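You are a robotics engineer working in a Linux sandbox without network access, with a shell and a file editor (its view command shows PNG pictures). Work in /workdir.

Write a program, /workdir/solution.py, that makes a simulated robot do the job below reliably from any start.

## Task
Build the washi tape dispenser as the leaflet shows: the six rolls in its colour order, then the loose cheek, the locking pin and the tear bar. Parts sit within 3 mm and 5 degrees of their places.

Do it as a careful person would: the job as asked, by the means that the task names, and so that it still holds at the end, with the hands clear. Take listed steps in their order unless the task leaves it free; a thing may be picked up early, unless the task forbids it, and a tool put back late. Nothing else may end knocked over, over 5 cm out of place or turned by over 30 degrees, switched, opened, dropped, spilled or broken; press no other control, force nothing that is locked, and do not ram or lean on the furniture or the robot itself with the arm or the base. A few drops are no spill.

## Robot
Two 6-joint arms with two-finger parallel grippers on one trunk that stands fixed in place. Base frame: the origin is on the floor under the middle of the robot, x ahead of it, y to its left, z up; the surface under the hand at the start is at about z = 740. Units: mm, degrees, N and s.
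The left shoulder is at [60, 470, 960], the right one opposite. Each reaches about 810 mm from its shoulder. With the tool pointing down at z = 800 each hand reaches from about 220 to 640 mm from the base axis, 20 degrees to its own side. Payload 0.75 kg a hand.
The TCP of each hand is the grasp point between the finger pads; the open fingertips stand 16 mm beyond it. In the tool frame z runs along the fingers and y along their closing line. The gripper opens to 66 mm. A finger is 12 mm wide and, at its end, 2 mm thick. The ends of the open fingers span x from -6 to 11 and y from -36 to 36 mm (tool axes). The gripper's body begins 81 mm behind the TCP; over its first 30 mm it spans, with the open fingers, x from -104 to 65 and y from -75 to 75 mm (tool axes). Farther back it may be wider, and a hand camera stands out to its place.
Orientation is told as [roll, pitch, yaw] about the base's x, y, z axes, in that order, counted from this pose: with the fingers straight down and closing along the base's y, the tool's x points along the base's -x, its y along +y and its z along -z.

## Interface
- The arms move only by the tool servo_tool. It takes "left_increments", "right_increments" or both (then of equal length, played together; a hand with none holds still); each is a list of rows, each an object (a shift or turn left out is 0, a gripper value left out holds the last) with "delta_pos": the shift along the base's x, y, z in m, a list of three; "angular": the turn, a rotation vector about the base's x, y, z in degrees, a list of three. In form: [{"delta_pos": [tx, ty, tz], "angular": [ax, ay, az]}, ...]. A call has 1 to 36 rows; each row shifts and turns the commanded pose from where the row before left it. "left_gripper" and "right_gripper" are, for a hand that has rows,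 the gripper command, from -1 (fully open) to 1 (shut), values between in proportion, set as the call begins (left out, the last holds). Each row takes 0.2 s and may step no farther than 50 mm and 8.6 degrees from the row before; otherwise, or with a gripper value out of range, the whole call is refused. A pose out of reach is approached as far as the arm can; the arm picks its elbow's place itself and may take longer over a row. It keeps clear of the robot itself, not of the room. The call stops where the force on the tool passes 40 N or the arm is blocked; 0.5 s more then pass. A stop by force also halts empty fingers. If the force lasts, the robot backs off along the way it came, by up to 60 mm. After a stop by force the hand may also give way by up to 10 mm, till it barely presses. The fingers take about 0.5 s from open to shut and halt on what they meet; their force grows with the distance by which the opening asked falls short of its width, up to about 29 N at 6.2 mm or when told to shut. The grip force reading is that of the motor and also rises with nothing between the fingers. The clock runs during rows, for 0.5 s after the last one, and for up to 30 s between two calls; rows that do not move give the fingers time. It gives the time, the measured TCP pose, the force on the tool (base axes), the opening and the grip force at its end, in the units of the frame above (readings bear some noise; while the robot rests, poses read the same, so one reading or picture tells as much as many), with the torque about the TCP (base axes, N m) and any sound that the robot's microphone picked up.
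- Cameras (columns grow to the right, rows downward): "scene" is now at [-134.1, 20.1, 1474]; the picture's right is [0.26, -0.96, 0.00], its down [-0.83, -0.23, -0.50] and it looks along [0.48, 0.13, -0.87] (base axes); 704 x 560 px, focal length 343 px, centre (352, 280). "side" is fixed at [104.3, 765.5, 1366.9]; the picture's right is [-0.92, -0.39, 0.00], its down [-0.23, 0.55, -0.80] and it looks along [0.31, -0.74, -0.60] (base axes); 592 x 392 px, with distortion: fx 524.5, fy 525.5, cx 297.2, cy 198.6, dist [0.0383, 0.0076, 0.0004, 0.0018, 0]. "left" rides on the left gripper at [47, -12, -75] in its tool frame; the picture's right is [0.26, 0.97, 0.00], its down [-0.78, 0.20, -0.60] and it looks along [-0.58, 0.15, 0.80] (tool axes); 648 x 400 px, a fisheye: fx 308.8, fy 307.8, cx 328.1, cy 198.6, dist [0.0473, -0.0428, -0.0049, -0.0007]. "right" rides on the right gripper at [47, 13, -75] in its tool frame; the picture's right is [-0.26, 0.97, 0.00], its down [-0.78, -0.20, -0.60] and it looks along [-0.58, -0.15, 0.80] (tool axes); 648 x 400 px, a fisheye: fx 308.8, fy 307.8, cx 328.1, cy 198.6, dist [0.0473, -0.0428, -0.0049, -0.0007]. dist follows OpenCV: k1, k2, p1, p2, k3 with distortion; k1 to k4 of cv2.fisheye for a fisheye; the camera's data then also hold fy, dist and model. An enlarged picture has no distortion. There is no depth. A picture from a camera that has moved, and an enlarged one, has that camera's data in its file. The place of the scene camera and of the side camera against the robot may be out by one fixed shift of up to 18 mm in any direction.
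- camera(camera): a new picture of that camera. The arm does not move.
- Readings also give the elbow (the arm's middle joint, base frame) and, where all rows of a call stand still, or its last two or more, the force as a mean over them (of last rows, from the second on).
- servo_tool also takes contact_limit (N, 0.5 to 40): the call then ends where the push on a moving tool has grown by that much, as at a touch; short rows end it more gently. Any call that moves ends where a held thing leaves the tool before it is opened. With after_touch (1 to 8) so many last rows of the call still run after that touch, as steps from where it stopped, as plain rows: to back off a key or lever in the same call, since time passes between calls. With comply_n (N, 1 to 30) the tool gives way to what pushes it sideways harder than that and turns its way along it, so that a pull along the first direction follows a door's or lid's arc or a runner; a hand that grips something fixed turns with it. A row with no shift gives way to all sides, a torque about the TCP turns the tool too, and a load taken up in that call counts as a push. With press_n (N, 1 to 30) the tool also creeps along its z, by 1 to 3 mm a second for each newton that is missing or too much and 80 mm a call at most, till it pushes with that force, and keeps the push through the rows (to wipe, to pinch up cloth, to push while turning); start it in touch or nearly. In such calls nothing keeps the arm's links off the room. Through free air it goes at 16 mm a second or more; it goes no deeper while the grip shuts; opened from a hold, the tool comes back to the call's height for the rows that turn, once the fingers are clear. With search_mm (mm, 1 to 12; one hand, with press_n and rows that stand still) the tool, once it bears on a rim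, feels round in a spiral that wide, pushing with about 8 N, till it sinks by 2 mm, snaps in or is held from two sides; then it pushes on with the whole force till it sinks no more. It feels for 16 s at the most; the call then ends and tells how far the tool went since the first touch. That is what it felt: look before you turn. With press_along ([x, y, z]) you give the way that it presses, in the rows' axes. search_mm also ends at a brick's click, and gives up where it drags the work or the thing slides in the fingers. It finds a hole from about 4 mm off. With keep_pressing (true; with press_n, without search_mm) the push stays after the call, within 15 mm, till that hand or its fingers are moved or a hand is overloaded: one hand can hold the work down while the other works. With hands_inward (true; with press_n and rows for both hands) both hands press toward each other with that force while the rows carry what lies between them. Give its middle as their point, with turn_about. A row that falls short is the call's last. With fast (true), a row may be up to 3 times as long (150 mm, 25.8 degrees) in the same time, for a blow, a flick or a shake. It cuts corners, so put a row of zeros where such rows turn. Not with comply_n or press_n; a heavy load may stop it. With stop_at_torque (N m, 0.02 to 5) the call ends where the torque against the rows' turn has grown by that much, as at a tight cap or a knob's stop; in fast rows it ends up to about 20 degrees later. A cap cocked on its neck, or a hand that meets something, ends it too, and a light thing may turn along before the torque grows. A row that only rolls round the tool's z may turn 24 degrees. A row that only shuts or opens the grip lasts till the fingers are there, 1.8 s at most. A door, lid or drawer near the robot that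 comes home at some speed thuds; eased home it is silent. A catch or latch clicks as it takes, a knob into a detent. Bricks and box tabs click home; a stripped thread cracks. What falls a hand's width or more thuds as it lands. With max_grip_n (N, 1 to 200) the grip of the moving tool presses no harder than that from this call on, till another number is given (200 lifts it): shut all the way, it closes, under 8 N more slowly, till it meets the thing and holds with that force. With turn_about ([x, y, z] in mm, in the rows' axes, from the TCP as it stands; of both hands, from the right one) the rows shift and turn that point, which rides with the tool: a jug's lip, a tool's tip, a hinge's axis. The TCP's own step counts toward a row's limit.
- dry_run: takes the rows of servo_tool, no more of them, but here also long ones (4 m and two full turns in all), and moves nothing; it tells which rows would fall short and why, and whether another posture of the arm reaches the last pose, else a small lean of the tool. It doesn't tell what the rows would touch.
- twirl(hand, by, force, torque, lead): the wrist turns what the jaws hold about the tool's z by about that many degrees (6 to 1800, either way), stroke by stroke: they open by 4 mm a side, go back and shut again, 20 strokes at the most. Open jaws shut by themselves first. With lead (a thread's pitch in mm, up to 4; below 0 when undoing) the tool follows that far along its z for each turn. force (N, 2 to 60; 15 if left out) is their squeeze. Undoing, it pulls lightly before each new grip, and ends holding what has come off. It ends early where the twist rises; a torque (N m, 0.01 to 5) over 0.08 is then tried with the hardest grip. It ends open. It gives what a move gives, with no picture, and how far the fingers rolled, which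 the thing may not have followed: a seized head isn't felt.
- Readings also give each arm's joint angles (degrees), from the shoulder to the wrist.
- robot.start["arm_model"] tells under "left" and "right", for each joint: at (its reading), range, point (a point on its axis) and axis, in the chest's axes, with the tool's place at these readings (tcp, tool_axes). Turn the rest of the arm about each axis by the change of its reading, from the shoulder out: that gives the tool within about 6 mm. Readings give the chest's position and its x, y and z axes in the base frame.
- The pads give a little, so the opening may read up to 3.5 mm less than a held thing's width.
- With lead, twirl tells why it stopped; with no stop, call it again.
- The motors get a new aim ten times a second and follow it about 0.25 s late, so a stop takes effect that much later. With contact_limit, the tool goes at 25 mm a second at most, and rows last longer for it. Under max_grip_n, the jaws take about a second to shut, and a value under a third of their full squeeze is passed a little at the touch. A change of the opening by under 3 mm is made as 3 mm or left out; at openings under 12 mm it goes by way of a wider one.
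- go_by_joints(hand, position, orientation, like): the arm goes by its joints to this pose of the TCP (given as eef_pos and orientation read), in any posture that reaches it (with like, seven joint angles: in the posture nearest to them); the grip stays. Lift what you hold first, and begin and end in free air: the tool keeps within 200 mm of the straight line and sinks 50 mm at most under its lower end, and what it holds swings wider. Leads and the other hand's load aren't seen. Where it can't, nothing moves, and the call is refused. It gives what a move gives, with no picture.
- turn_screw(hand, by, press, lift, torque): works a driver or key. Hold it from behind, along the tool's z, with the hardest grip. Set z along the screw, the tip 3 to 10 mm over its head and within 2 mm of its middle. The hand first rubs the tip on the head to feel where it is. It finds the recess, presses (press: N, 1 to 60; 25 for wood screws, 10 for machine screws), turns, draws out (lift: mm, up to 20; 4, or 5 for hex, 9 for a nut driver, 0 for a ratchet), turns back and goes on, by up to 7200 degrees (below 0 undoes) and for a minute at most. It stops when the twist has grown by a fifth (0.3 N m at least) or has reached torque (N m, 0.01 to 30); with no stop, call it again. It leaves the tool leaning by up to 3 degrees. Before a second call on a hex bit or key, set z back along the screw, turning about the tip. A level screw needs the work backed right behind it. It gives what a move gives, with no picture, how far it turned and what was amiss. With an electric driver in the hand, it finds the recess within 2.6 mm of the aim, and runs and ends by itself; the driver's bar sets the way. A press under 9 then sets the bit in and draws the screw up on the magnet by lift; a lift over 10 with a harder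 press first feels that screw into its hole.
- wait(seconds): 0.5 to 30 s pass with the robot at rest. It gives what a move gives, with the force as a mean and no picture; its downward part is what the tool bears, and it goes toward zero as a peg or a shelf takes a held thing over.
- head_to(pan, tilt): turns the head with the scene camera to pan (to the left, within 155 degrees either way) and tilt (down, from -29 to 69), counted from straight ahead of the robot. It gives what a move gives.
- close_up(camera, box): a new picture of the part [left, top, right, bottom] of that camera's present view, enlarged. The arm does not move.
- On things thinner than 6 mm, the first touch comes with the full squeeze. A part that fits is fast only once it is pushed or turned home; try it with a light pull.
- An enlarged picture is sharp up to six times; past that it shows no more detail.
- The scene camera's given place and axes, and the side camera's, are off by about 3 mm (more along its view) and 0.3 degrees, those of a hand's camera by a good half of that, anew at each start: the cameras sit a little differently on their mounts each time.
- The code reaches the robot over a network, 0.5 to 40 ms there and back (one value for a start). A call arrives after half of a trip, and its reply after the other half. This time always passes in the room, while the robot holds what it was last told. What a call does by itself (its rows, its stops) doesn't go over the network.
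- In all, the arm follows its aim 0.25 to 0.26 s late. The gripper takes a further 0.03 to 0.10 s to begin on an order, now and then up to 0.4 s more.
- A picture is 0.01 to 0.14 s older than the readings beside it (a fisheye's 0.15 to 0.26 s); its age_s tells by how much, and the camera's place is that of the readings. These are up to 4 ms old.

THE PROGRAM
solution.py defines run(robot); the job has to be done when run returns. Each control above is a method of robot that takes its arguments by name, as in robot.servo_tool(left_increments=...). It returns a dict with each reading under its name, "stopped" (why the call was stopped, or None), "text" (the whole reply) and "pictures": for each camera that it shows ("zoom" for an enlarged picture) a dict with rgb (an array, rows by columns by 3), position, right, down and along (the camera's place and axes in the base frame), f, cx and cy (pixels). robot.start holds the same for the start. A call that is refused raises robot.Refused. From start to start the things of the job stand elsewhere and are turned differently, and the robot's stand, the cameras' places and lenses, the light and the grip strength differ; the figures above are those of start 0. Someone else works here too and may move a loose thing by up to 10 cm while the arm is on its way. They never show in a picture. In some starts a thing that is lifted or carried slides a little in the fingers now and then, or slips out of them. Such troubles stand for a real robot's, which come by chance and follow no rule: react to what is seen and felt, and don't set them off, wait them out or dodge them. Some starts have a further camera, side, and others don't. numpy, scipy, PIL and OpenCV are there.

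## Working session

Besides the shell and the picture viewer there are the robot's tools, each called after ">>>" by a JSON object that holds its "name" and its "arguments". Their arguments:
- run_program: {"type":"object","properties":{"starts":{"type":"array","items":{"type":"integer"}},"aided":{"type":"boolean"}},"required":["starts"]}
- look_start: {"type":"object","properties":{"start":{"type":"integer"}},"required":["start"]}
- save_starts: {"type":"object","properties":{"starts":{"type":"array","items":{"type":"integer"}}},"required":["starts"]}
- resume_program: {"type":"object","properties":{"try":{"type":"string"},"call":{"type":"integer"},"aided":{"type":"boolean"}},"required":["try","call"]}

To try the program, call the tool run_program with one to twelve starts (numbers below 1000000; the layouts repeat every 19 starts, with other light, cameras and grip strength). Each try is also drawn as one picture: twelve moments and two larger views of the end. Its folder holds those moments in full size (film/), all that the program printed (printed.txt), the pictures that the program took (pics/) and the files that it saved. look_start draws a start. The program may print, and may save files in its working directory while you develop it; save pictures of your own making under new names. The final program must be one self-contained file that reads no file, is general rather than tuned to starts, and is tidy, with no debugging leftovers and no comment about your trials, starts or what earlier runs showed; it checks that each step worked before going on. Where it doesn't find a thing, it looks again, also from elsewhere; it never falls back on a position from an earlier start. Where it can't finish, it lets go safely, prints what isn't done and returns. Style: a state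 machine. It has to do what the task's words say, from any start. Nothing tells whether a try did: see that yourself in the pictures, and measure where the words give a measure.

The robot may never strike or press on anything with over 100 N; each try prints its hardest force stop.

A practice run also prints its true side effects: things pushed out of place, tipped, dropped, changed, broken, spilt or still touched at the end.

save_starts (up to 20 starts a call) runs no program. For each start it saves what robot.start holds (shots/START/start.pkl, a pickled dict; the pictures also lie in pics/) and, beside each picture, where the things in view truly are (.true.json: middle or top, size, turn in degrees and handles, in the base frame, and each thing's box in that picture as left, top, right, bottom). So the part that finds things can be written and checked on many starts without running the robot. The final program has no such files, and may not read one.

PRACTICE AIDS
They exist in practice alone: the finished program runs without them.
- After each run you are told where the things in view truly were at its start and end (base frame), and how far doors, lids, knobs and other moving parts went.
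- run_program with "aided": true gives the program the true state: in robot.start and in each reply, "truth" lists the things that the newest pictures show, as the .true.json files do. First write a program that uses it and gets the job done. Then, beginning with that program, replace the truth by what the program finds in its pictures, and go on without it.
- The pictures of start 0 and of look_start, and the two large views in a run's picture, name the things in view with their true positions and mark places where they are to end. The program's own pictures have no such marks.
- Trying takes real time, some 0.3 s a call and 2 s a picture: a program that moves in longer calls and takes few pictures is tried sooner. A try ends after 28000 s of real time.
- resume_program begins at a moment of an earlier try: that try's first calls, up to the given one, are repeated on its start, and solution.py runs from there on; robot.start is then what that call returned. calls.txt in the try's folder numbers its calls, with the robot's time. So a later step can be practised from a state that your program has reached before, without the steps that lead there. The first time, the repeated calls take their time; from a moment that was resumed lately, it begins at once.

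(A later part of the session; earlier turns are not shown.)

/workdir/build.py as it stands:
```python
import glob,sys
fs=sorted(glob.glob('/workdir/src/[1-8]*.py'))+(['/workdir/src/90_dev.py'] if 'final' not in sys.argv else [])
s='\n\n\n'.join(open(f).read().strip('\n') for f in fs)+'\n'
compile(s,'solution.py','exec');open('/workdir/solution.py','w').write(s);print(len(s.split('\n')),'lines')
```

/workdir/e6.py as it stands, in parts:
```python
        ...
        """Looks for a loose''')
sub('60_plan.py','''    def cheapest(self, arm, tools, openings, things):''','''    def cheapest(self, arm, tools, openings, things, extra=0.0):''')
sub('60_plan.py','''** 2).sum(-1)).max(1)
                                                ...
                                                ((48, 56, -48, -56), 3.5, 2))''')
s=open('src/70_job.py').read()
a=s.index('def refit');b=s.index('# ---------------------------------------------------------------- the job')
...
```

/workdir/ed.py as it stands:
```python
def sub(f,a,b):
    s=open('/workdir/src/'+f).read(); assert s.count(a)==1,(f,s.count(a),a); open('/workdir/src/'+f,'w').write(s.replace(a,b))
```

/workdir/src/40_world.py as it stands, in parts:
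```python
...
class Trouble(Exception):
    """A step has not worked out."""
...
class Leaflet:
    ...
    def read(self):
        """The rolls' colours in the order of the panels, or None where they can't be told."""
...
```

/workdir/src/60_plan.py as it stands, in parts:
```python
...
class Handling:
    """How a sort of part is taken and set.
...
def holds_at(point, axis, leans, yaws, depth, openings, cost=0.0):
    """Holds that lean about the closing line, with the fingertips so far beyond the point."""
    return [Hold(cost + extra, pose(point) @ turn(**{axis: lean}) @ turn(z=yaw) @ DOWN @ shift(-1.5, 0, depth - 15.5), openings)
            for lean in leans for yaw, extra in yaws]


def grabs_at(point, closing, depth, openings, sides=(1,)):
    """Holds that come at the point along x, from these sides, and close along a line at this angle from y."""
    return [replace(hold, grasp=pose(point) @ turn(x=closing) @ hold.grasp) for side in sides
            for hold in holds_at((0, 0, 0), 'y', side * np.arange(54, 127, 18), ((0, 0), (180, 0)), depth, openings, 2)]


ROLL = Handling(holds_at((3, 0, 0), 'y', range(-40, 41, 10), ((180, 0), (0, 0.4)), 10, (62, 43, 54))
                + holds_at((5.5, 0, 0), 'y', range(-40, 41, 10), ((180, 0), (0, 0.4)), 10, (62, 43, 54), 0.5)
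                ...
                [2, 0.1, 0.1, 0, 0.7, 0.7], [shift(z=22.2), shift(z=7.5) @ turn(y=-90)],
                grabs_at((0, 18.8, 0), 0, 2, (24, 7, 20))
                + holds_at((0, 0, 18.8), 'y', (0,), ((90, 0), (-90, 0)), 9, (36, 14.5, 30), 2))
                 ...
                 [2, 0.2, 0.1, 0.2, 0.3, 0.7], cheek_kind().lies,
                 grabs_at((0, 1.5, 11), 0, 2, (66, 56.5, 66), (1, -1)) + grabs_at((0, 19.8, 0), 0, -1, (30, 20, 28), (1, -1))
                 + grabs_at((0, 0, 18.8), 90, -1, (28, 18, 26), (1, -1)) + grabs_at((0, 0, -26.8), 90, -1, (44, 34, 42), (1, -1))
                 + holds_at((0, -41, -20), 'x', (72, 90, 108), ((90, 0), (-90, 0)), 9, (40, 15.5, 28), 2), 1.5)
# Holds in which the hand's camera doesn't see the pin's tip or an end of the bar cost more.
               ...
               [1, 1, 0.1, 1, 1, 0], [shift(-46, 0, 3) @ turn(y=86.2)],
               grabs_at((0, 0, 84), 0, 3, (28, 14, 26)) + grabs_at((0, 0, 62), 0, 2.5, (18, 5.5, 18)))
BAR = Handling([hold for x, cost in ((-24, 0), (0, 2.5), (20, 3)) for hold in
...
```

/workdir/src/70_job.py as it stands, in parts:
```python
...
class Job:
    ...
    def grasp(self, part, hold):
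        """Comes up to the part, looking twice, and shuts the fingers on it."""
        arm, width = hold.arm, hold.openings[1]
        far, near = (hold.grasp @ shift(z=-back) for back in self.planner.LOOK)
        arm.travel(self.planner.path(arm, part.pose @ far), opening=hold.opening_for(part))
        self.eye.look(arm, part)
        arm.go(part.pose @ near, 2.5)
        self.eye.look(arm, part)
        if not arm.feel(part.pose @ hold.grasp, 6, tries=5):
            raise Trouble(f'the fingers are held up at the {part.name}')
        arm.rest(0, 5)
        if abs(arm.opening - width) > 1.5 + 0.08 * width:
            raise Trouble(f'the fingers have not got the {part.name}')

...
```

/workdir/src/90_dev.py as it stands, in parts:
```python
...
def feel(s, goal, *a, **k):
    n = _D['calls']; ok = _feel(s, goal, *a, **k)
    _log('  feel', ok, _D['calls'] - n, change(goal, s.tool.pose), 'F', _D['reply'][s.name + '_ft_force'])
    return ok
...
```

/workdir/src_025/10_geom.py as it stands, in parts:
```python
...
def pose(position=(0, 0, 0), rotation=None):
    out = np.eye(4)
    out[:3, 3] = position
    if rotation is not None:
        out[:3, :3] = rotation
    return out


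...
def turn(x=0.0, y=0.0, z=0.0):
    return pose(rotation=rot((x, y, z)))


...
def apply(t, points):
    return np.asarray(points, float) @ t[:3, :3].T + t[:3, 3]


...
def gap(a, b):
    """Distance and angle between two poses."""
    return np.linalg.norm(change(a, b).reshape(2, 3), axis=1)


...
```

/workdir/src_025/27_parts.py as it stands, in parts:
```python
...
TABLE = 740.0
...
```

>>> {"name": "run_program", "arguments": {"starts": [112,113,114,115,116,117,118,119]}}

```text
start 112: the program ran to its end; ended at 781 s after 526 calls; force stops 0; side effects: none; picture: runs/026_start112/film.png
truly, at the start (base frame, mm): dispenser stand middle [378.0, 53.0, 782.0], turned 82.0 degrees; washi roll middle [232.0, -125.0, 767.0], turned -92.0 degrees; washi roll middle [271.0, 302.0, 767.0], turned -69.0 degrees; washi roll middle [232.0, 405.0, 767.0], turned -69.0 degrees; washi roll middle [230.0, -180.0, 767.0], turned -92.0 degrees; washi roll middle [252.0, 353.0, 767.0], turned -69.0 degrees; washi roll middle [233.0, -70.0, 767.0], turned -92.0 degrees; loose cheek middle [512.0, -142.0, 776.0], turned -64.0 degrees; locking pin middle [452.0, 333.0, 790.0], turned -91.0 degrees; tear bar middle [453.0, 431.0, 776.0], turned -91.0 degrees; roll rest middle [232.0, -125.0, 745.0], turned -92.0 degrees; roll rest middle [252.0, 353.0, 745.0], turned -69.0 degrees; parts block middle [453.0, 409.0, 753.0], turned -91.0 degrees; leaflet middle [652.0, 166.0, 873.0], turned -94.0 degrees
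truly, at the end (base frame, mm): dispenser stand middle [342.0, -44.0, 782.0], turned 83.0 degrees; washi roll middle [329.0, -95.0, 794.0], turned -7.0 degrees; washi roll middle [331.0, -79.0, 794.0], turned -6.0 degrees; washi roll middle [232.0, 405.0, 767.0], turned -161.0 degrees; washi roll middle [230.0, -180.0, 767.0], turned 2.0 degrees; washi roll middle [251.0, 353.0, 767.0], turned -159.0 degrees; washi roll middle [233.0, -70.0, 767.0], turned 176.0 degrees; loose cheek middle [350.0, -2.0, 788.0], turned 83.0 degrees; locking pin middle [342.0, 11.0, 798.0], turned -165.0 degrees; tear bar middle [454.0, 431.0, 776.0], turned -91.0 degrees; roll rest middle [251.0, 353.0, 745.0], turned -70.0 degrees; parts block middle [454.0, 408.0, 753.0], turned -91.0 degrees; roll rest middle [231.0, -125.0, 745.0], turned -92.0 degrees
carry: dropped at [334. -47. 875.]
carry: dropped at [293. 272. 812.]
carry: dropped at [ 511. -111.  816.]
carry: dropped at [456. 336. 836.]
The dispenser is built.
calls 526 looks 59 cpu 123

start 113: the program ran to its end; ended at 937 s after 595 calls; force stops 0; side effects: dispenser blue is still touched; picture: runs/026_start113/film.png
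truly, at the start (base frame, mm): dispenser stand middle [410.0, -4.0, 782.0], turned 109.0 degrees; washi roll middle [284.0, -279.0, 767.0], turned -108.0 degrees; washi roll middle [406.0, 275.0, 767.0], turned -81.0 degrees; washi roll middle [389.0, 384.0, 767.0], turned -81.0 degrees; washi roll middle [267.0, -332.0, 767.0], turned -108.0 degrees; washi roll middle [398.0, 330.0, 767.0], turned -81.0 degrees; washi roll middle [301.0, -227.0, 767.0], turned -108.0 degrees; loose cheek middle [505.0, -224.0, 776.0], turned -85.0 degrees; locking pin middle [529.0, 186.0, 790.0], turned -72.0 degrees; tear bar middle [499.0, 279.0, 776.0], turned -72.0 degrees; roll rest middle [284.0, -279.0, 745.0], turned -108.0 degrees; parts block middle [506.0, 258.0, 753.0], turned -72.0 degrees; roll rest middle [398.0, 330.0, 745.0], turned -81.0 degrees; leaflet middle [706.0, -7.0, 873.0], turned -100.0 degrees
truly, at the end (base frame, mm): dispenser stand middle [341.0, -51.0, 782.0], turned 110.0 degrees; washi roll middle [56.0, -110.0, 162.0], turned 12.0 degrees; washi roll middle [348.0, -89.0, 794.0], turned -160.0 degrees; washi roll middle [388.0, 384.0, 767.0], turned -60.0 degrees; washi roll middle [268.0, -332.0, 767.0], turned -18.0 degrees; washi roll middle [396.0, 330.0, 767.0], turned -172.0 degrees; washi roll middle [302.0, -227.0, 767.0], turned -18.0 degrees; loose cheek middle [318.0, 206.0, 748.0], turned 57.0 degrees; locking pin middle [316.0, -3.0, 798.0], turned 139.0 degrees; tear bar middle [499.0, 279.0, 776.0], turned -71.0 degrees; roll rest middle [396.0, 330.0, 745.0], turned -81.0 degrees; roll rest middle [285.0, -280.0, 745.0], turned -108.0 degrees; parts block middle [506.0, 258.0, 753.0], turned -71.0 degrees
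carry: dropped at [335. -49. 877.]
[blue roll c101 n9] search: the blue roll is not to be found
[blue roll c118 n11] search: the blue roll is not to be found
[blue roll c135 n13] search: the blue roll is not to be found
[blue roll c152 n15] search: the blue roll is not to be found
[blue roll c169 n17] search: the blue roll is not to be found
GAVE UP blue roll
carry: dropped at [389. 195. 808.]
carry: dropped at [358.   0. 876.]
[cheek c348 n43] pick: the cheek is not where it was
[cheek c376 n47] pick: the fingers are held up at the cheek
[cheek c406 n51] pick: the fingers are held up at the cheek
[cheek c434 n55] pick: the fingers are held up at the cheek
GAVE UP cheek
carry: dropped at [433.  94. 849.]
The dispenser is built.
calls 595 looks 73 cpu 282

start 114: the program ran to its end; ended at 1474 s after 848 calls; force stops 0; side effects: none; picture: runs/026_start114/film.png
truly, at the start (base frame, mm): dispenser stand middle [383.0, -12.0, 782.0], turned 162.0 degrees; washi roll middle [288.0, -195.0, 767.0], turned -67.0 degrees; washi roll middle [380.0, 260.0, 767.0], turned -74.0 degrees; washi roll middle [350.0, 366.0, 767.0], turned -74.0 degrees; washi roll middle [309.0, -246.0, 767.0], turned -67.0 degrees; washi roll middle [365.0, 313.0, 767.0], turned -74.0 degrees; washi roll middle [267.0, -144.0, 767.0], turned -67.0 degrees; loose cheek middle [549.0, -203.0, 776.0], turned -105.0 degrees; locking pin middle [532.0, 168.0, 790.0], turned -76.0 degrees; tear bar middle [507.0, 263.0, 776.0], turned -76.0 degrees; roll rest middle [288.0, -195.0, 745.0], turned -67.0 degrees; roll rest middle [365.0, 313.0, 745.0], turned -74.0 degrees; parts block middle [513.0, 241.0, 753.0], turned -76.0 degrees
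truly, at the end (base frame, mm): dispenser stand middle [384.0, -12.0, 782.0], turned 162.0 degrees; washi roll middle [239.0, -78.0, 747.0], turned -122.0 degrees; washi roll middle [274.0, 17.0, 747.0], turned -33.0 degrees; washi roll middle [350.0, 366.0, 767.0], turned -162.0 degrees; washi roll middle [311.0, -247.0, 767.0], turned -157.0 degrees; washi roll middle [364.0, 313.0, 767.0], turned -164.0 degrees; washi roll middle [269.0, -146.0, 767.0], turned -149.0 degrees; loose cheek middle [344.0, 3.0, 788.0], turned 162.0 degrees; locking pin middle [445.0, 148.0, 746.0], turned -39.0 degrees; tear bar middle [514.0, 264.0, 775.0], turned -75.0 degrees; roll rest middle [364.0, 313.0, 745.0], turned -74.0 degrees; roll rest middle [290.0, -196.0, 745.0], turned -67.0 degrees; parts block middle [514.0, 241.0, 753.0], turned -75.0 degrees
carry: dropped at [315. -29. 871.]
[blue roll c68 n8] pick: the fingers are held up at the blue roll
[blue roll c101 n12] pick: the fingers are held up at the blue roll
[blue roll c131 n16] pick: the fingers are held up at the blue roll
[blue roll c166 n20] pick: the fingers are held up at the blue roll
[blue roll c201 n24] pick: the fingers are held up at the blue roll
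GAVE UP blue roll
carry: dropped at [308.   6. 857.]
[yellow roll c270 n32] pick: the fingers have not got the yellow roll
[yellow roll c303 n36] pick: the fingers have not got the yellow roll
[yellow roll c338 n40] pick: the fingers have not got the yellow roll
[yellow roll c373 n44] pick: the fingers have not got the yellow roll
[yellow roll c405 n48] pick: the fingers have not got the yellow roll
GAVE UP yellow roll
carry: dropped at [406. -49. 907.]
carry: dropped at [544. 164. 829.]
[pin c709 n85] pick: the fingers are held up at the pin
[pin c740 n89] pick: the fingers are held up at the pin
[pin c771 n93] pick: the fingers are held up at the pin
[pin c802 n97] pick: the fingers are held up at the pin
[pin c833 n101] pick: the fingers are held up at the pin
GAVE UP pin
The dispenser is built.
calls 848 looks 103 cpu 498

start 115: the program ran to its end; ended at 604 s after 387 calls; force stops 0; side effects: none; picture: runs/026_start115/film.png
truly, at the start (base frame, mm): dispenser stand middle [354.0, 107.0, 782.0], turned -93.0 degrees; washi roll middle [290.0, -133.0, 767.0], turned -116.0 degrees; washi roll middle [301.0, 322.0, 767.0], turned -62.0 degrees; washi roll middle [249.0, 419.0, 767.0], turned -62.0 degrees; washi roll middle [266.0, -183.0, 767.0], turned -116.0 degrees; washi roll middle [275.0, 370.0, 767.0], turned -62.0 degrees; washi roll middle [314.0, -84.0, 767.0], turned -116.0 degrees; loose cheek middle [472.0, -116.0, 776.0], turned -80.0 degrees; locking pin middle [384.0, 258.0, 790.0], turned -117.0 degrees; tear bar middle [428.0, 345.0, 776.0], turned -117.0 degrees; roll rest middle [290.0, -133.0, 745.0], turned -116.0 degrees; parts block middle [418.0, 325.0, 753.0], turned -117.0 degrees; roll rest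 middle [275.0, 370.0, 745.0], turned -62.0 degrees; leaflet middle [659.0, 94.0, 873.0], turned -89.0 degrees
truly, at the end (base frame, mm): dispenser stand middle [354.0, 107.0, 782.0], turned -93.0 degrees; washi roll middle [364.0, 158.0, 794.0], turned -3.0 degrees; washi roll middle [363.0, 142.0, 794.0], turned 177.0 degrees; washi roll middle [249.0, 419.0, 767.0], turned 27.0 degrees; washi roll middle [266.0, -182.0, 767.0], turned 154.0 degrees; washi roll middle [276.0, 371.0, 767.0], turned 29.0 degrees; washi roll middle [314.0, -83.0, 767.0], turned 154.0 degrees; loose cheek middle [348.0, 64.0, 788.0], turned -93.0 degrees; locking pin middle [415.0, 74.0, 746.0], turned -24.0 degrees; tear bar middle [428.0, 345.0, 776.0], turned -117.0 degrees; roll rest middle [276.0, 371.0, 745.0], turned -61.0 degrees; parts block middle [418.0, 325.0, 753.0], turned -117.0 degrees; roll rest middle [290.0, -133.0, 745.0], turned -116.0 degrees
carry: dropped at [ 300. -122.  839.]
carry: dropped at [307. 320. 851.]
carry: dropped at [363.  -1. 817.]
carry: dropped at [382.  65. 909.]
[pin c352 n44] prepare: no arm can take the pin
[pin c359 n46] prepare: no arm can take the pin
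[pin c366 n48] prepare: no arm can take the pin
[pin c373 n50] prepare: no arm can take the pin
[pin c380 n52] prepare: no arm can take the pin
GAVE UP pin
The dispenser is built.
calls 387 looks 54 cpu 151

start 116: the program ran to its end; ended at 793 s after 598 calls; force stops 0; side effects: dispenser yellow on the floor; picture: runs/026_start116/film.png
truly, at the start (base frame, mm): dispenser stand middle [496.0, 44.0, 782.0], turned -81.0 degrees; washi roll middle [556.0, -205.0, 767.0], turned -75.0 degrees; washi roll middle [347.0, 129.0, 767.0], turned -14.0 degrees; washi roll middle [240.0, 155.0, 767.0], turned -14.0 degrees; washi roll middle [570.0, -259.0, 767.0], turned -75.0 degrees; washi roll middle [293.0, 142.0, 767.0], turned -14.0 degrees; washi roll middle [541.0, -152.0, 767.0], turned -75.0 degrees; loose cheek middle [647.0, -92.0, 776.0], turned -49.0 degrees; locking pin middle [448.0, 203.0, 790.0], turned -42.0 degrees; tear bar middle [375.0, 269.0, 776.0], turned -42.0 degrees; parts block middle [392.0, 254.0, 753.0], turned -42.0 degrees; roll rest middle [293.0, 142.0, 745.0], turned -14.0 degrees; roll rest middle [556.0, -205.0, 745.0], turned -75.0 degrees; leaflet middle [603.0, 332.0, 873.0], turned -30.0 degrees
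truly, at the end (base frame, mm): dispenser stand middle [446.0, 60.0, 782.0], turned -81.0 degrees; washi roll middle [445.0, 112.0, 794.0], turned 9.0 degrees; washi roll middle [187.0, -194.0, 7.0], turned -41.0 degrees; washi roll middle [240.0, 155.0, 767.0], turned 115.0 degrees; washi roll middle [571.0, -258.0, 767.0], turned 15.0 degrees; washi roll middle [293.0, 143.0, 767.0], turned 77.0 degrees; washi roll middle [543.0, -152.0, 767.0], turned 15.0 degrees; loose cheek middle [450.0, 17.0, 788.0], turned -82.0 degrees; locking pin middle [462.0, 7.0, 798.0], turned -170.0 degrees; tear bar middle [376.0, 268.0, 776.0], turned -42.0 degrees; parts block middle [392.0, 253.0, 753.0], turned -42.0 degrees; leaflet middle [603.0, 332.0, 873.0], turned -30.0 degrees; roll rest middle [293.0, 143.0, 745.0], turned -13.0 degrees
carry: dropped at [ 564. -206.  827.]
carry: dropped at [456.  -6. 882.]
[yellow roll c207 n21] search: the yellow roll is not to be found
[yellow roll c227 n23] search: the yellow roll is not to be found
[yellow roll c246 n25] search: the yellow roll is not to be found
[yellow roll c266 n27] search: the yellow roll is not to be found
[yellow roll c286 n29] search: the yellow roll is not to be found
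GAVE UP yellow roll
carry: dropped at [577. -66. 803.]
[cheek c323 n35] resume: the cheek is not seen in the right hand
[cheek c331 n37] resume: the cheek is not seen in the right hand
carry: dropped at [454. 201. 848.]
[pin c465 n50] search: the pin is not to be found
The dispenser is built.
calls 598 looks 64 cpu 154

start 117: the program ran to its end; ended at 1202 s after 797 calls; force stops 0; side effects: none; picture: runs/026_start117/film.png
truly, at the start (base frame, mm): dispenser stand middle [387.0, -21.0, 782.0], turned -48.0 degrees; washi roll middle [243.0, -319.0, 767.0], turned -79.0 degrees; washi roll middle [266.0, 126.0, 767.0], turned -82.0 degrees; washi roll middle [251.0, 235.0, 767.0], turned -82.0 degrees; washi roll middle [254.0, -373.0, 767.0], turned -79.0 degrees; washi roll middle [258.0, 180.0, 767.0], turned -82.0 degrees; washi roll middle [233.0, -265.0, 767.0], turned -79.0 degrees; loose cheek middle [435.0, -264.0, 776.0], turned -101.0 degrees; locking pin middle [388.0, 171.0, 790.0], turned -90.0 degrees; tear bar middle [389.0, 269.0, 776.0], turned -90.0 degrees; roll rest middle [258.0, 180.0, 745.0], turned -82.0 degrees; roll rest middle [243.0, -319.0, 745.0], turned -79.0 degrees; parts block middle [389.0, 246.0, 753.0], turned -90.0 degrees; leaflet middle [673.0, -35.0, 873.0], turned -83.0 degrees
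truly, at the end (base frame, mm): dispenser stand middle [370.0, 19.0, 782.0], turned -48.0 degrees; washi roll middle [340.0, 62.0, 794.0], turned 42.0 degrees; washi roll middle [351.0, 51.0, 794.0], turned 42.0 degrees; washi roll middle [251.0, 235.0, 767.0], turned 7.0 degrees; washi roll middle [252.0, -374.0, 767.0], turned -169.0 degrees; washi roll middle [258.0, 181.0, 767.0], turned -172.0 degrees; washi roll middle [231.0, -266.0, 767.0], turned -169.0 degrees; loose cheek middle [444.0, -102.0, 748.0], turned -100.0 degrees; locking pin middle [412.0, -18.0, 798.0], turned -66.0 degrees; tear bar middle [388.0, 269.0, 776.0], turned -90.0 degrees; roll rest middle [241.0, -320.0, 745.0], turned -79.0 degrees; parts block middle [388.0, 246.0, 753.0], turned -90.0 degrees; roll rest middle [258.0, 181.0, 745.0], turned -82.0 degrees
carry: dropped at [ 246. -323.  840.]
carry: dropped at [396. -10. 877.]
carry: dropped at [ 439. -268.  804.]
[cheek c331 n42] insert: the right arm stopped: stopped in row 3 (right hand): the held thing left the tool; the commanded pose is now the measured one
[cheek c522 n71] insert: the cheek does not go in
[cheek c571 n74] pick: the fingers are held up at the cheek
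[cheek c600 n78] pick: the fingers are held up at the cheek
[cheek c630 n82] pick: the fingers are held up at the cheek
GAVE UP cheek
carry: dropped at [436. -35. 879.]
The dispenser is built.
calls 797 looks 100 cpu 218

start 118: the program ran to its end; ended at 1028 s after 658 calls; force stops 0; side effects: none; picture: runs/026_start118/film.png
truly, at the start (base frame, mm): dispenser stand middle [393.0, 107.0, 782.0], turned 69.0 degrees; washi roll middle [379.0, -223.0, 767.0], turned -71.0 degrees; washi roll middle [439.0, 326.0, 767.0], turned -109.0 degrees; washi roll middle [476.0, 430.0, 767.0], turned -109.0 degrees; washi roll middle [397.0, -275.0, 767.0], turned -71.0 degrees; washi roll middle [458.0, 378.0, 767.0], turned -109.0 degrees; washi roll middle [361.0, -171.0, 767.0], turned -71.0 degrees; loose cheek middle [530.0, -145.0, 776.0], turned -111.0 degrees; locking pin middle [582.0, 164.0, 790.0], turned -82.0 degrees; tear bar middle [568.0, 261.0, 776.0], turned -82.0 degrees; roll rest middle [379.0, -223.0, 745.0], turned -71.0 degrees
truly, at the end (base frame, mm): dispenser stand middle [361.0, -12.0, 782.0], turned 68.0 degrees; washi roll middle [335.0, -57.0, 794.0], turned 158.0 degrees; washi roll middle [340.0, -43.0, 794.0], turned -22.0 degrees; washi roll middle [476.0, 430.0, 767.0], turned -15.0 degrees; washi roll middle [396.0, -276.0, 767.0], turned -161.0 degrees; washi roll middle [458.0, 378.0, 767.0], turned -19.0 degrees; washi roll middle [360.0, -172.0, 767.0], turned -161.0 degrees; loose cheek middle [380.0, 26.0, 788.0], turned 68.0 degrees; locking pin middle [375.0, 42.0, 798.0], turned -179.0 degrees; tear bar middle [568.0, 261.0, 776.0], turned -82.0 degrees; roll rest middle [458.0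, 378.0, 745.0], turned -109.0 degrees; roll rest middle [378.0, -224.0, 745.0], turned -71.0 degrees; parts block middle [571.0, 239.0, 753.0], turned -82.0 degrees
[blue roll c25 n3] draw_near: the stand is not where it was
carry: dropped at [ 396. -136.  868.]
carry: dropped at [405.  97. 838.]
carry: dropped at [ 530. -146.  874.]
[cheek c394 n43] pick: the fingers are held up at the cheek
carry: dropped at [532. 131. 834.]
The dispenser is built.
calls 658 looks 74 cpu 163

start 119: the program ran to its end; ended at 1051 s after 674 calls; force stops 0; side effects: none; picture: runs/026_start119/film.png
truly, at the start (base frame, mm): dispenser stand middle [469.0, 38.0, 782.0], turned -15.0 degrees; washi roll middle [387.0, -257.0, 767.0], turned -93.0 degrees; washi roll middle [416.0, 270.0, 767.0], turned -54.0 degrees; washi roll middle [351.0, 359.0, 767.0], turned -54.0 degrees; washi roll middle [384.0, -312.0, 767.0], turned -93.0 degrees; washi roll middle [384.0, 314.0, 767.0], turned -54.0 degrees; washi roll middle [390.0, -202.0, 767.0], turned -93.0 degrees; loose cheek middle [578.0, -92.0, 776.0], turned -97.0 degrees; locking pin middle [631.0, 275.0, 790.0], turned -90.0 degrees; tear bar middle [630.0, 373.0, 776.0], turned -90.0 degrees; roll rest middle [387.0, -257.0, 745.0], turned -93.0 degrees; roll rest middle [384.0, 314.0, 745.0], turned -54.0 degrees; parts block middle [631.0, 350.0, 753.0], turned -90.0 degrees
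truly, at the end (base frame, mm): dispenser stand middle [385.0, 14.0, 782.0], turned -17.0 degrees; washi roll middle [337.0, 36.0, 794.0], turned 73.0 degrees; washi roll middle [353.0, 31.0, 794.0], turned -107.0 degrees; washi roll middle [352.0, 359.0, 767.0], turned 67.0 degrees; washi roll middle [383.0, -312.0, 767.0], turned 177.0 degrees; washi roll middle [385.0, 315.0, 767.0], turned 35.0 degrees; washi roll middle [389.0, -202.0, 767.0], turned 177.0 degrees; loose cheek middle [595.0, -127.0, 748.0], turned -167.0 degrees; locking pin middle [440.0, 5.0, 798.0], turned 125.0 degrees; tear bar middle [630.0, 373.0, 776.0], turned -90.0 degrees; roll rest middle [385.0, 315.0, 745.0], turned -53.0 degrees; roll rest middle [386.0, -257.0, 745.0], turned -93.0 degrees
carry: dropped at [ 439. -113.  859.]
carry: dropped at [478. 124. 874.]
carry: dropped at [476. -26. 899.]
[cheek c408 n43] pick: the fingers have not got the cheek
[cheek c441 n47] pick: the fingers are held up at the cheek
[cheek c471 n51] pick: the fingers are held up at the cheek
[cheek c502 n55] pick: the fingers are held up at the cheek
[cheek c537 n59] pick: the fingers are held up at the cheek
GAVE UP cheek
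carry: dropped at [545.  82. 860.]
The dispenser is built.
calls 674 looks 74 cpu 273
```

```bash
cd /workdir; for s in 113 114 117 119; do echo "--- $s"; grep -B5 -E "held up|not got" runs/026_start$s/dev.txt | grep -E "plan|look|feel|TROUBLE" | sed -E 's/ +/ /g; s/\[ /[/g; s/ \]/]/g; s/\. / /g; s/\.\]/]/g' | cut -c1-150 | awk 'NR%8<=4 && NR%8>0' | head -24; done
```

```text
--- 113
 564.5 look 46 c365 | che 0.93/501 || grip tool [-4.2 0.8 0.5 0.3 0.3 0.1] w 30.4
 567.7 look 47 c367 | che 0.93/584 || grip tool [-0.4 0.3 0.2 0.1 0 0] w 30.4
 578.4 feel False 9 [3.2 4.8 13.2 -0.6 -1 -0.2] F [-0.7, 1.1, 3.7]
 578.4 TROUBLE Trouble('the fingers are held up at the cheek')
 674.6 look 54 c421 | che 0.95/889 || grip tool [1.5 1.9 -1 0.1 -0.2 -0.1] w 66.0
 677.2 look 55 c423 | che 0.93/1079 || grip tool [-0 0.2 -0.1 -0.1 0.1 0] w 66.0
 690.2 feel False 11 [2.8 -1.5 5 -0.6 -0.9 -0.2] F [0.0, 0.7, 0.4]
 690.2 TROUBLE Trouble('the fingers are held up at the cheek')
--- 114
 113.7 look 7 c55 | blu 0.83/556 || grip tool [-1 0.7 0.9 1.4 0.2 -0.1] w 24.1
 117.6 look 8 c58 | blu 0.74/610 || grip tool [0.2 0.7 0.1 -0.2 0.1 0.1] w 24.1
 129.7 feel False 10 [2.2 1 5.8 0.4 0.1 -0.4] F [0.4, -1.1, 1.8]
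 129.7 TROUBLE Trouble('the fingers are held up at the blue roll')
 241.7 look 15 c119 | blu 0.75/498 || grip tool [0.7 0.1 0.8 -0.8 -0.5 0] w 24.4
 244.4 look 16 c121 | blu 0.69/504 || grip tool [0.3 -0.5 -0.6 -0.1 0.2 0] w 24.4
 256.5 feel False 10 [1.5 -1.4 7.4 0.4 -0.3 0.1] F [0.1, 1.2, 1.9]
 256.5 TROUBLE Trouble('the fingers are held up at the blue roll')
 371.6 look 23 c185 | blu 0.80/592 || grip tool [0.2 -0.6 0.1 -0.1 0 -0.1] w 23.5
 374.2 look 24 c187 | blu 0.72/590 || grip tool [-0.4 -0 0.4 -0.3 -0.4 -0.1] w 23.5
 391.0 feel False 14 [3 2 5.8 0.7 -0.4 -0.2] F [2.3, -1.6, 4.2]
 391.0 TROUBLE Trouble('the fingers are held up at the blue roll')
 573.9 look 35 c290 | yel 0.89/737 || grip tool [1.2 -0.4 -2.5 0.2 -0.6 0.2] w 23.8
 576.3 look 36 c292 | yel 0.86/763 || grip tool [0.4 0.1 0.3 -0.1 0.1 -0.1] w 23.8
 588.3 feel True 10 [0.7 -0.7 1.4 -0.4 0.1 -0.1] F [4.3, -1.2, 8.7]
 589.8 TROUBLE Trouble('the fingers have not got the yellow roll')
 719.5 look 43 c360 | yel 0.92/751 || grip tool [-1.3 -0.7 -0.9 0.1 -0.2 0] w 24.4
 722.0 look 44 c362 | yel 0.86/773 || grip tool [-0.6 0.5 1.1 0.5 0.6 -0.3] w 24.4
 734.0 feel True 10 [0.3 -0.4 1.1 -0.3 -0.4 -0.1] F [2.7, -4.2, 8.1]
 735.6 TROUBLE Trouble('the fingers have not got the yellow roll')
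1266.2 look 84 c695 | pin 0.92/314 || grip tool [-1.6 -1.5 2.7 -0 0.1 0.4] w 44.1
1270.0 look 85 c698 | pin 0.91/336 || grip tool [-0.3 0.6 0.1 -0 -0.1 0.1] w 44.1
1283.0 feel False 11 [1.4 1.9 3.7 -0.1 -0 0.1] F [1.4, -1.4, 0.5]
1283.0 TROUBLE Trouble('the fingers are held up at the pin')
--- 117
 792.1 look 73 c557 | che 0.90/809 || grip tool [0.1 -0.3 0.1 -0.3 -0.2 -0.2] w 30.9
 795.7 look 74 c560 | che 0.86/940 || grip tool [0.6 -0.3 0.2 -0.2 -0.1 -0.1] w 30.9
 809.0 feel False 11 [2.9 -6.3 11 0.2 -0.1 -0] F [3.9, 3.7, -1.8]
 809.0 TROUBLE Trouble('the fingers are held up at the cheek')
 922.4 look 81 c619 | che 0.94/558 || grip tool [0.5 -0.4 0.2 0.1 0.1 -0.4] w 30.0
 926.2 look 82 c622 | che 0.93/594 || grip tool [-0.3 0.3 0.2 0.1 0 -0.1] w 30.0
 936.0 feel False 8 [3.9 -8.3 14.5 0.5 0.3 -0.5] F [-1.3, -1.9, 1.8]
 936.0 TROUBLE Trouble('the fingers are held up at the cheek')
--- 119
 635.3 look 42 c398 | che 0.46/258 || grip tool [2.2 -9.7 -8.8 -2 0.9 -1] w 50.1
 637.9 look 43 c400 | che 0.45/279 || grip tool [-2.5 -1.4 2.2 -0 -0 -2] w 50.1
 646.6 feel True 7 [-0.1 -0.1 0.8 -0.1 -0.1 0] F [-3.3, -1.0, 1.1]
 648.1 TROUBLE Trouble('the fingers have not got the cheek')
 740.2 look 50 c460 | che 0.92/708 || grip tool [-0.7 1.5 -0.3 -0.3 0.4 0.3] w 30.3
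 742.7 look 51 c462 | che 0.90/984 || grip tool [-0.3 0.5 0.3 -0.2 0 0] w 30.3
 753.4 feel False 9 [-4 -3.1 10.5 0.2 -0.5 -0.2] F [3.7, -0.4, 0.0]
 753.4 TROUBLE Trouble('the fingers are held up at the cheek')
 842.9 look 58 c520 | che 0.91/702 || grip tool [-0.3 1 -0.2 -0.2 0.2 0.2] w 30.0
 845.4 look 59 c522 | che 0.89/804 || grip tool [-0.2 0.2 0.2 -0.1 0.1 0] w 30.0
 862.9 feel False 15 [1.5 -0.2 3.2 0.5 -0.1 -0.9] F [-0.6, 0.5, 1.9]
 862.9 TROUBLE Trouble('the fingers are held up at the cheek')
```

```bash
cd /workdir && python3 - <<'E'
import cv2,glob,numpy as np
ims=[]
for s,n in ((113,47),(113,55),(114,8),(114,36),(114,85),(117,74),(119,43),(119,51),(119,59),(115,44)):
    f=glob.glob(f'runs/026_start{s}/o{n:03d}_*.jpg')[0]; im=cv2.resize(cv2.imread(f),(375,375)); cv2.putText(im,f'{s}:{n}',(5,20),0,0.7,(0,255,255),2); ims.append(im)
ims+=[ims[0]*0]*2
cv2.imwrite('pics/a.png',np.vstack([np.hstack(ims[i:i+4]) for i in (0,4,8)]))
E
for s in 113 114 117 119; do grep -E " plan " runs/026_start$s/dev.txt | sed -E 's/ +/ /g' | cut -c1-100 | tr '\n' ';'; echo; done
```

```text
 90.8 plan right 1.4 stand [-52.1 7. 55.2] lean 10 19 cpu 0.8; 204.9 plan left 0.9 stand [-36.4 7. 55.2] lean 20 20 cpu 0.5; 252.8 plan left 0.9 stand [-36.4 7. 55.2] lean 20 20 cpu 0.5; 342.8 plan right 1.9 stand [42. 7. 56.3] lean 8 8 cpu 0.3; 405.9 plan left 23.8 table [340. 160. 747.] lean 0 0 cpu 85.0; 496.4 plan left 13.7 table [380. 160. 783.] lean 36 54 cpu 14.2; 537.2 plan left 14.0 table [420. 140. 783.] lean 36 54 cpu 13.9; 593.2 plan left 13.9 table [380. 160. 783.] lean 36 54 cpu 15.0; 650.1 plan left 16.0 table [380. 160. 783.] lean 35 55 cpu 16.1; 702.9 plan left 0.4 stand [55.2 7. 14. ] lean 14 14 cpu 0.2; 759.7 plan left 16.1 table [479.8 183. 742. ] lean 11 4 cpu 16.4; 843.5 plan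 left 6.4 stand [55.2 7. 14. ] lean 38 48 cpu 0.2;
 16.3 plan right 1.2 stand [-52.1 7. 55.2] lean 10 10 cpu 0.9; 83.0 plan right 15.3 table [ 440. -220. 761.2] lean 36 54 cpu 17.9; 148.4 plan right 16.5 table [ 440. -220. 761.2] lean 35 54 cpu 20.6; 211.3 plan right 16.8 table [ 440. -220. 761.2] lean 35 54 cpu 20.1; 274.6 plan right 16.5 table [ 440. -220. 761.2] lean 35 54 cpu 21.0; 341.1 plan right 17.3 table [ 440. -220. 761.2] lean 35 54 cpu 20.4; 406.7 plan left 0.8 stand [-36.4 7. 55.2] lean 10 19 cpu 0.7; 461.7 plan left 15.0 table [300. 120. 761.2] lean 36 54 cpu 28.7; 536.0 plan left 14.8 table [300. 120. 761.2] lean 36 54 cpu 25.7; 607.6 plan left 15.0 table [300. 120. 761.2] lean 36 54 cpu 25.9; 681.1 plan left 15.2 table [300. 120. 761.2] lean 36 54 cpu 26.1; 751.8 plan left 16.2 table [300. 120. 761.2] lean 36 54 cpu 27.0; 823.8 plan right 0.7 stand [42. 7. 56.3] lean 8 8 cpu 0.3; 884.2 plan right 23.9 table [ 440. -200. 747.] lean 0 0 cpu 112.7; 973.1 plan right 13.8 table [380. 140. 783.] lean 36 54 cpu 20.7;1062.4 plan left 0.0 stand [42. 7. 56.3] lean 0 0 cpu 0.5;1201.5 plan left 0.4 stand [55.2 7. 14. ] lean 14 14 cpu 0.2;1254.1 plan left 6.7 stand [55.2 7. 14. ] lean 29 56 cpu 0.1;1298.0 plan left 7.9 stand [55.2 7. 14. ] lean 29 56 cpu 0.1;1341.8 plan left 9.0 stand [55.2 7. 14. ] lean 29 56 cpu 1.3;1386.4 plan left 8.4 stand [55.2 7. 14. ] lean 31 56 cpu 1.8;1427.2 plan left 10.3 stand [55.2 7. 14. ] lean 29 56 cpu 1.3;
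 85.9 plan right 1.3 stand [-52.1 7. 55.2] lean 13 13 cpu 0.9; 127.9 plan right 1.5 stand [-52.1 7. 55.2] lean 13 13 cpu 0.8; 223.5 plan left 4.7 stand [-8.1 7. 55.2] lean 22 22 cpu 3.4; 279.0 plan right 0.9 stand [-36.4 7. 55.2] lean 13 13 cpu 0.9; 375.0 plan right 1.5 stand [42. 7. 56.3] lean 0 1 cpu 0.5; 414.5 plan right 2.9 stand [42. 7. 56.3] lean 0 29 cpu 3.3; 519.1 plan right 2.8 stand [42. 7. 56.3] lean 24 25 cpu 0.5; 755.8 plan right 16.4 table [ 340. -160. 783.] lean 36 54 cpu 19.1; 826.3 plan right 16.4 table [ 340. -160. 783.] lean 36 54 cpu 20.0; 889.3 plan right 17.6 table [ 340. -160. 783.] lean 36 54 cpu 20.2; 952.6 plan left 2.3 stand [55.2 7. 14. ] lean 21 22 cpu 0.4;1010.6 plan right 17.7 table [ 280.2 -117. 742. ] lean 21 22 cpu 15.4;1093.2 plan right 6.2 stand [55.2 7. 14. ] lean 37 48 cpu 0.2;
 86.2 plan right 2.3 stand [-52.1 7. 55.2] lean 10 33 cpu 0.5; 138.8 plan right 2.3 stand [-52.1 7. 55.2] lean 13 26 cpu 0.7; 248.1 plan left 2.7 stand [-36.4 7. 55.2] lean 10 26 cpu 0.6; 297.6 plan left 14.5 table [ 400. -100. 761.2] lean 40 52 cpu 19.1; 393.4 plan right 1.3 stand [-36.4 7. 55.2] lean 9 26 cpu 1.1; 490.6 plan right 1.1 stand [42. 7. 56.3] lean 16 16 cpu 0.5; 593.5 plan right 12.6 table [ 500. -360. 783.] lean 53 32 cpu 1.4; 664.3 plan right 15.1 table [ 500. -360. 783.] lean 36 54 cpu 8.7; 718.2 plan right 15.5 table [ 500. -360. 783.] lean 36 54 cpu 9.4; 772.1 plan right 16.5 table [ 500. -360. 783.] lean 36 54 cpu 9.1; 820.6 plan right 16.6 table [ 500. -360. 783.] lean 36 54 cpu 9.7; 879.6 plan left 1.4 stand [55.2 7. 14. ] lean 22 22 cpu 0.2; 938.1 plan right 8.6 stand [55.2 7. 14. ] lean 31 56 cpu 2.1;
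```

View /workdir/pics/a.png

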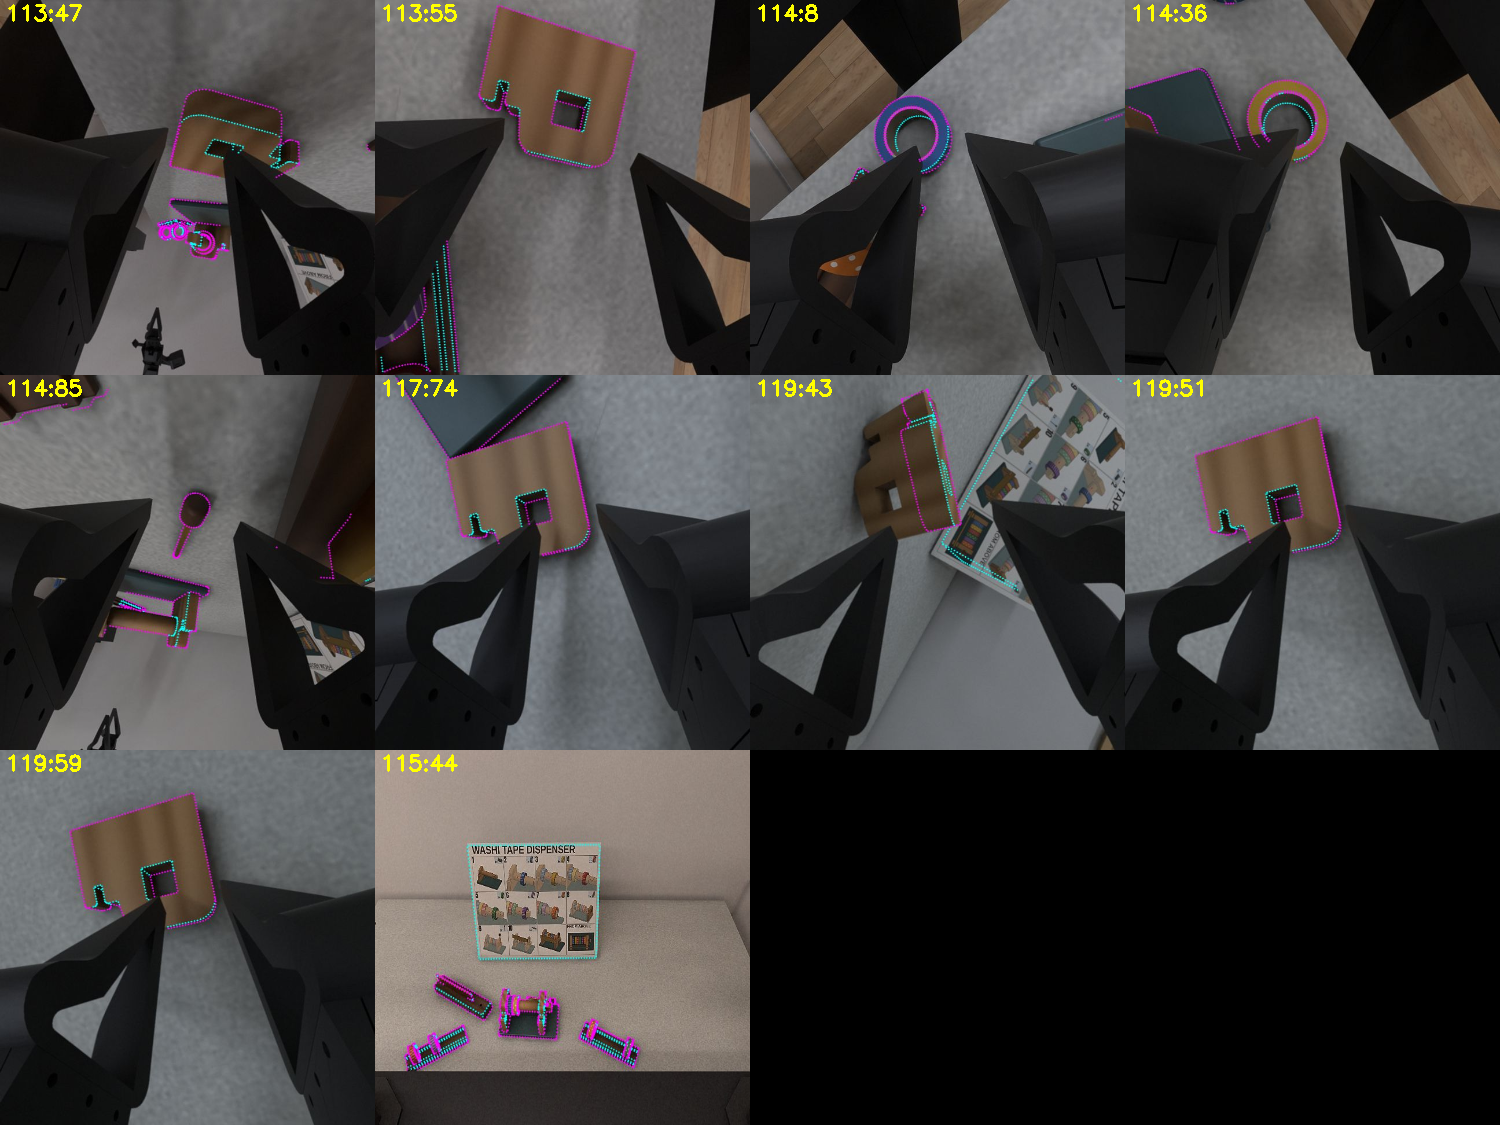

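```bash
cd /workdir && python3 - <<'E'
from ed import sub
sub('60_plan.py', '''def grabs_at(point, closing, depth, openings, sides=(1,)):
    """Holds that come at the point along x, from these sides, and close along a line at this angle from y."""
    return [replace(hold, grasp=pose(point) @ turn(x=closing) @ hold.grasp) for side in sides
            for hold in holds_at((0, 0, 0), 'y', side * np.arange(54, 127, 18), ((0, 0), (180, 0)), depth, openings, 2)]
''', '''def grabs_at(point, closing, leans, depth, openings):
    """Holds for a part that lies flat; their closing line is turned about x by the angle closing."""
    return [replace(hold, grasp=pose(point) @ turn(x=closing) @ hold.grasp)
            for hold in holds_at((0, 0, 0), 'y', leans, ((0, 0), (180, 0)), depth, openings, 2)]
''')
sub('60_plan.py', "grabs_at((0, 18.8, 0), 0, 2, (24, 7, 20))", "grabs_at((0, 18.8, 0), 0, (78, 90, 102), 2, (26, 7, 20))")
sub('60_plan.py', "grabs_at((0, 0, 84), 0, 3, (28, 14, 26)) + grabs_at((0, 0, 62), 0, 2.5, (18, 5.5, 18))", "grabs_at((0, 0, 84), 0, SLANTS, 3, (28, 14, 26)) + grabs_at((0, 0, 62), 0, SLANTS, 2.5, (18, 5.5, 18))")
s=open('src/60_plan.py').read()
a=s.index("                 grabs_at((0, 1.5, 11)"); b=s.index("                 + holds_at((0, -41, -20)")
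s=s[:a]+'''                 grabs_at((0, 1.5, 11), 0, np.r_[SLANTS, -SLANTS], 2, (66, 56.5, 66))
                 + grabs_at((0, 19.8, 0), 0, (90, -90), -1, (30, 20, 28))
                 + grabs_at((0, 0, 18.8), 90, (90, -90), -1, (28, 18, 26))
                 + grabs_at((0, 0, -26.8), 90, (90, -90), -1, (44, 34, 42))
'''+s[b:]
s=s.replace("ROLL = Handling(","SLANTS = np.arange(54, 127, 18)\nROLL = Handling(")
open('src/60_plan.py','w').write(s)
sub('70_job.py', '''        if not arm.feel(part.pose @ hold.grasp, 6, tries=5):
            raise Trouble(f'the fingers are held up at the {part.name}')
''', '''        goal = part.pose @ hold.grasp
        if not arm.feel(goal, 6, tries=5):
            on_table = apply(goal, (0, 0, 15.5))[2] < TABLE + 9 and gap(arm.tool.pose, goal)[0] < 7
            if not on_table:
                raise Trouble(f'the fingers are held up at the {part.name}')
''')
E
grep -E "TROUBLE|plan|DROP" runs/026_start116/dev.txt runs/026_start118/dev.txt -h | sed -E 's/ +/ /g' | cut -c1-90 | uniq -f1 | tail -32; (timeout 1500 python3 p3.py 1 yellow,cheek 9 > p3a.txt 2>&1 &); timeout 560 python3 p3.py 2 red,cheek 9 > p3b.txt 2>&1; cat p3a.txt p3b.txt | grep -E "INF|T.*T"; cat p3a.txt p3b.txt | wc -l
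```

```text
 135.4 plan right 3.5 stand [-52.1 7. 55.2] lean 21 31 cpu 2.0
 238.1 plan left 3.3 stand [-36.4 7. 55.2] lean 10 26 cpu 3.3
 276.4 DROP yellow roll 0.8 [453.9 -2.3 871.1]
 310.3 TROUBLE Trouble('the yellow roll is not to be found')
 359.9 plan right 3.9 stand [42. 7. 56.3] lean 32 33 cpu 0.1
 391.8 DROP cheek 0.45 [576.3 -65.8 802.3]
 404.5 TROUBLE Trouble('the cheek is not seen in the right hand')
 436.4 plan right 1.5 table [352.7 -0.1 792.2] lean 1 0 cpu 0.3
 454.2 plan right 0.7 stand [42. 7. 56.3] lean 8 9 cpu 0.3
 531.7 plan left 1.6 stand [55.2 7. 14. ] lean 21 23 cpu 0.3
 568.5 DROP pin 0.07 [455.1 199.7 850.9]
 598.4 TROUBLE Trouble('the pin is not to be found')
 609.3 plan left 15.8 table [320. 86. 742.] lean 3 4 cpu 11.7
 684.5 plan right 6.7 stand [55.2 7. 14. ] lean 38 48 cpu 0.1
 44.5 TROUBLE Trouble('the stand is not where it was')
 140.0 plan right 4.7 stand [-23.8 7. 55.2] lean 20 22 cpu 1.5
 172.7 DROP blue roll 0.39 [ 396.2 -136.1 867.8]
 192.7 plan right 18.5 table [480. -40. 746.5] lean 18 18 cpu 19.7
 277.0 plan left 7.8 stand [-52.1 7. 55.2] lean 50 40 cpu 1.7
 369.3 plan left 0.7 stand [-36.4 7. 55.2] lean 10 10 cpu 0.8
 403.8 DROP yellow roll 0.95 [403. 98.3 837.6]
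 424.0 plan left 1.0 stand [-36.4 7. 55.2] lean 10 19 cpu 1.1
 515.5 plan right 12.4 table [360. 200. 783.] lean 40 40 cpu 6.1
 555.3 DROP cheek 0.22 [ 529.9 -145.1 872.5]
 573.8 plan right 17.0 table [540. 40. 783.] lean 36 54 cpu 6.9
 619.2 TROUBLE Trouble('the fingers are held up at the cheek')
 636.5 plan right 18.0 table [540. 40. 783.] lean 45 45 cpu 6.6
 715.6 plan left 2.8 stand [42. 7. 56.3] lean 32 32 cpu 0.2
 795.0 plan left 0.4 stand [55.2 7. 14. ] lean 14 14 cpu 0.2
 826.6 DROP pin 0.29 [530.6 129.4 834.6]
 846.2 plan left 17.5 table [360. 134. 742.] lean 23 22 cpu 12.3
 925.6 plan left 6.2 stand [55.2 7. 14. ] lean 37 48 cpu 0.1
 1 cheek  lie1 [442. -90.] gap  58 rT23.9 lT13.9 l0.0  98s
18 cheek  lie1 [ 493. -192.] gap  36 rT23.8 rT13.9 l0.0  79s
16 cheek  lie3 [461. -53.] gap  28 rT22.7 rT13.0 l0.8  42s
10 cheek  lie3 [ 451. -115.] gap  30 rT20.9 rT11.9 l0.1  71s
 2 cheek  lie1 [637. -66.] gap  44 INF 9s
 0 cheek  lie1 [ 533. -242.] gap 110 rT23.8 rT13.9 l0.0  85s
34
```

```bash
cd /workdir && python3 build.py
```

```text
2035 lines
```

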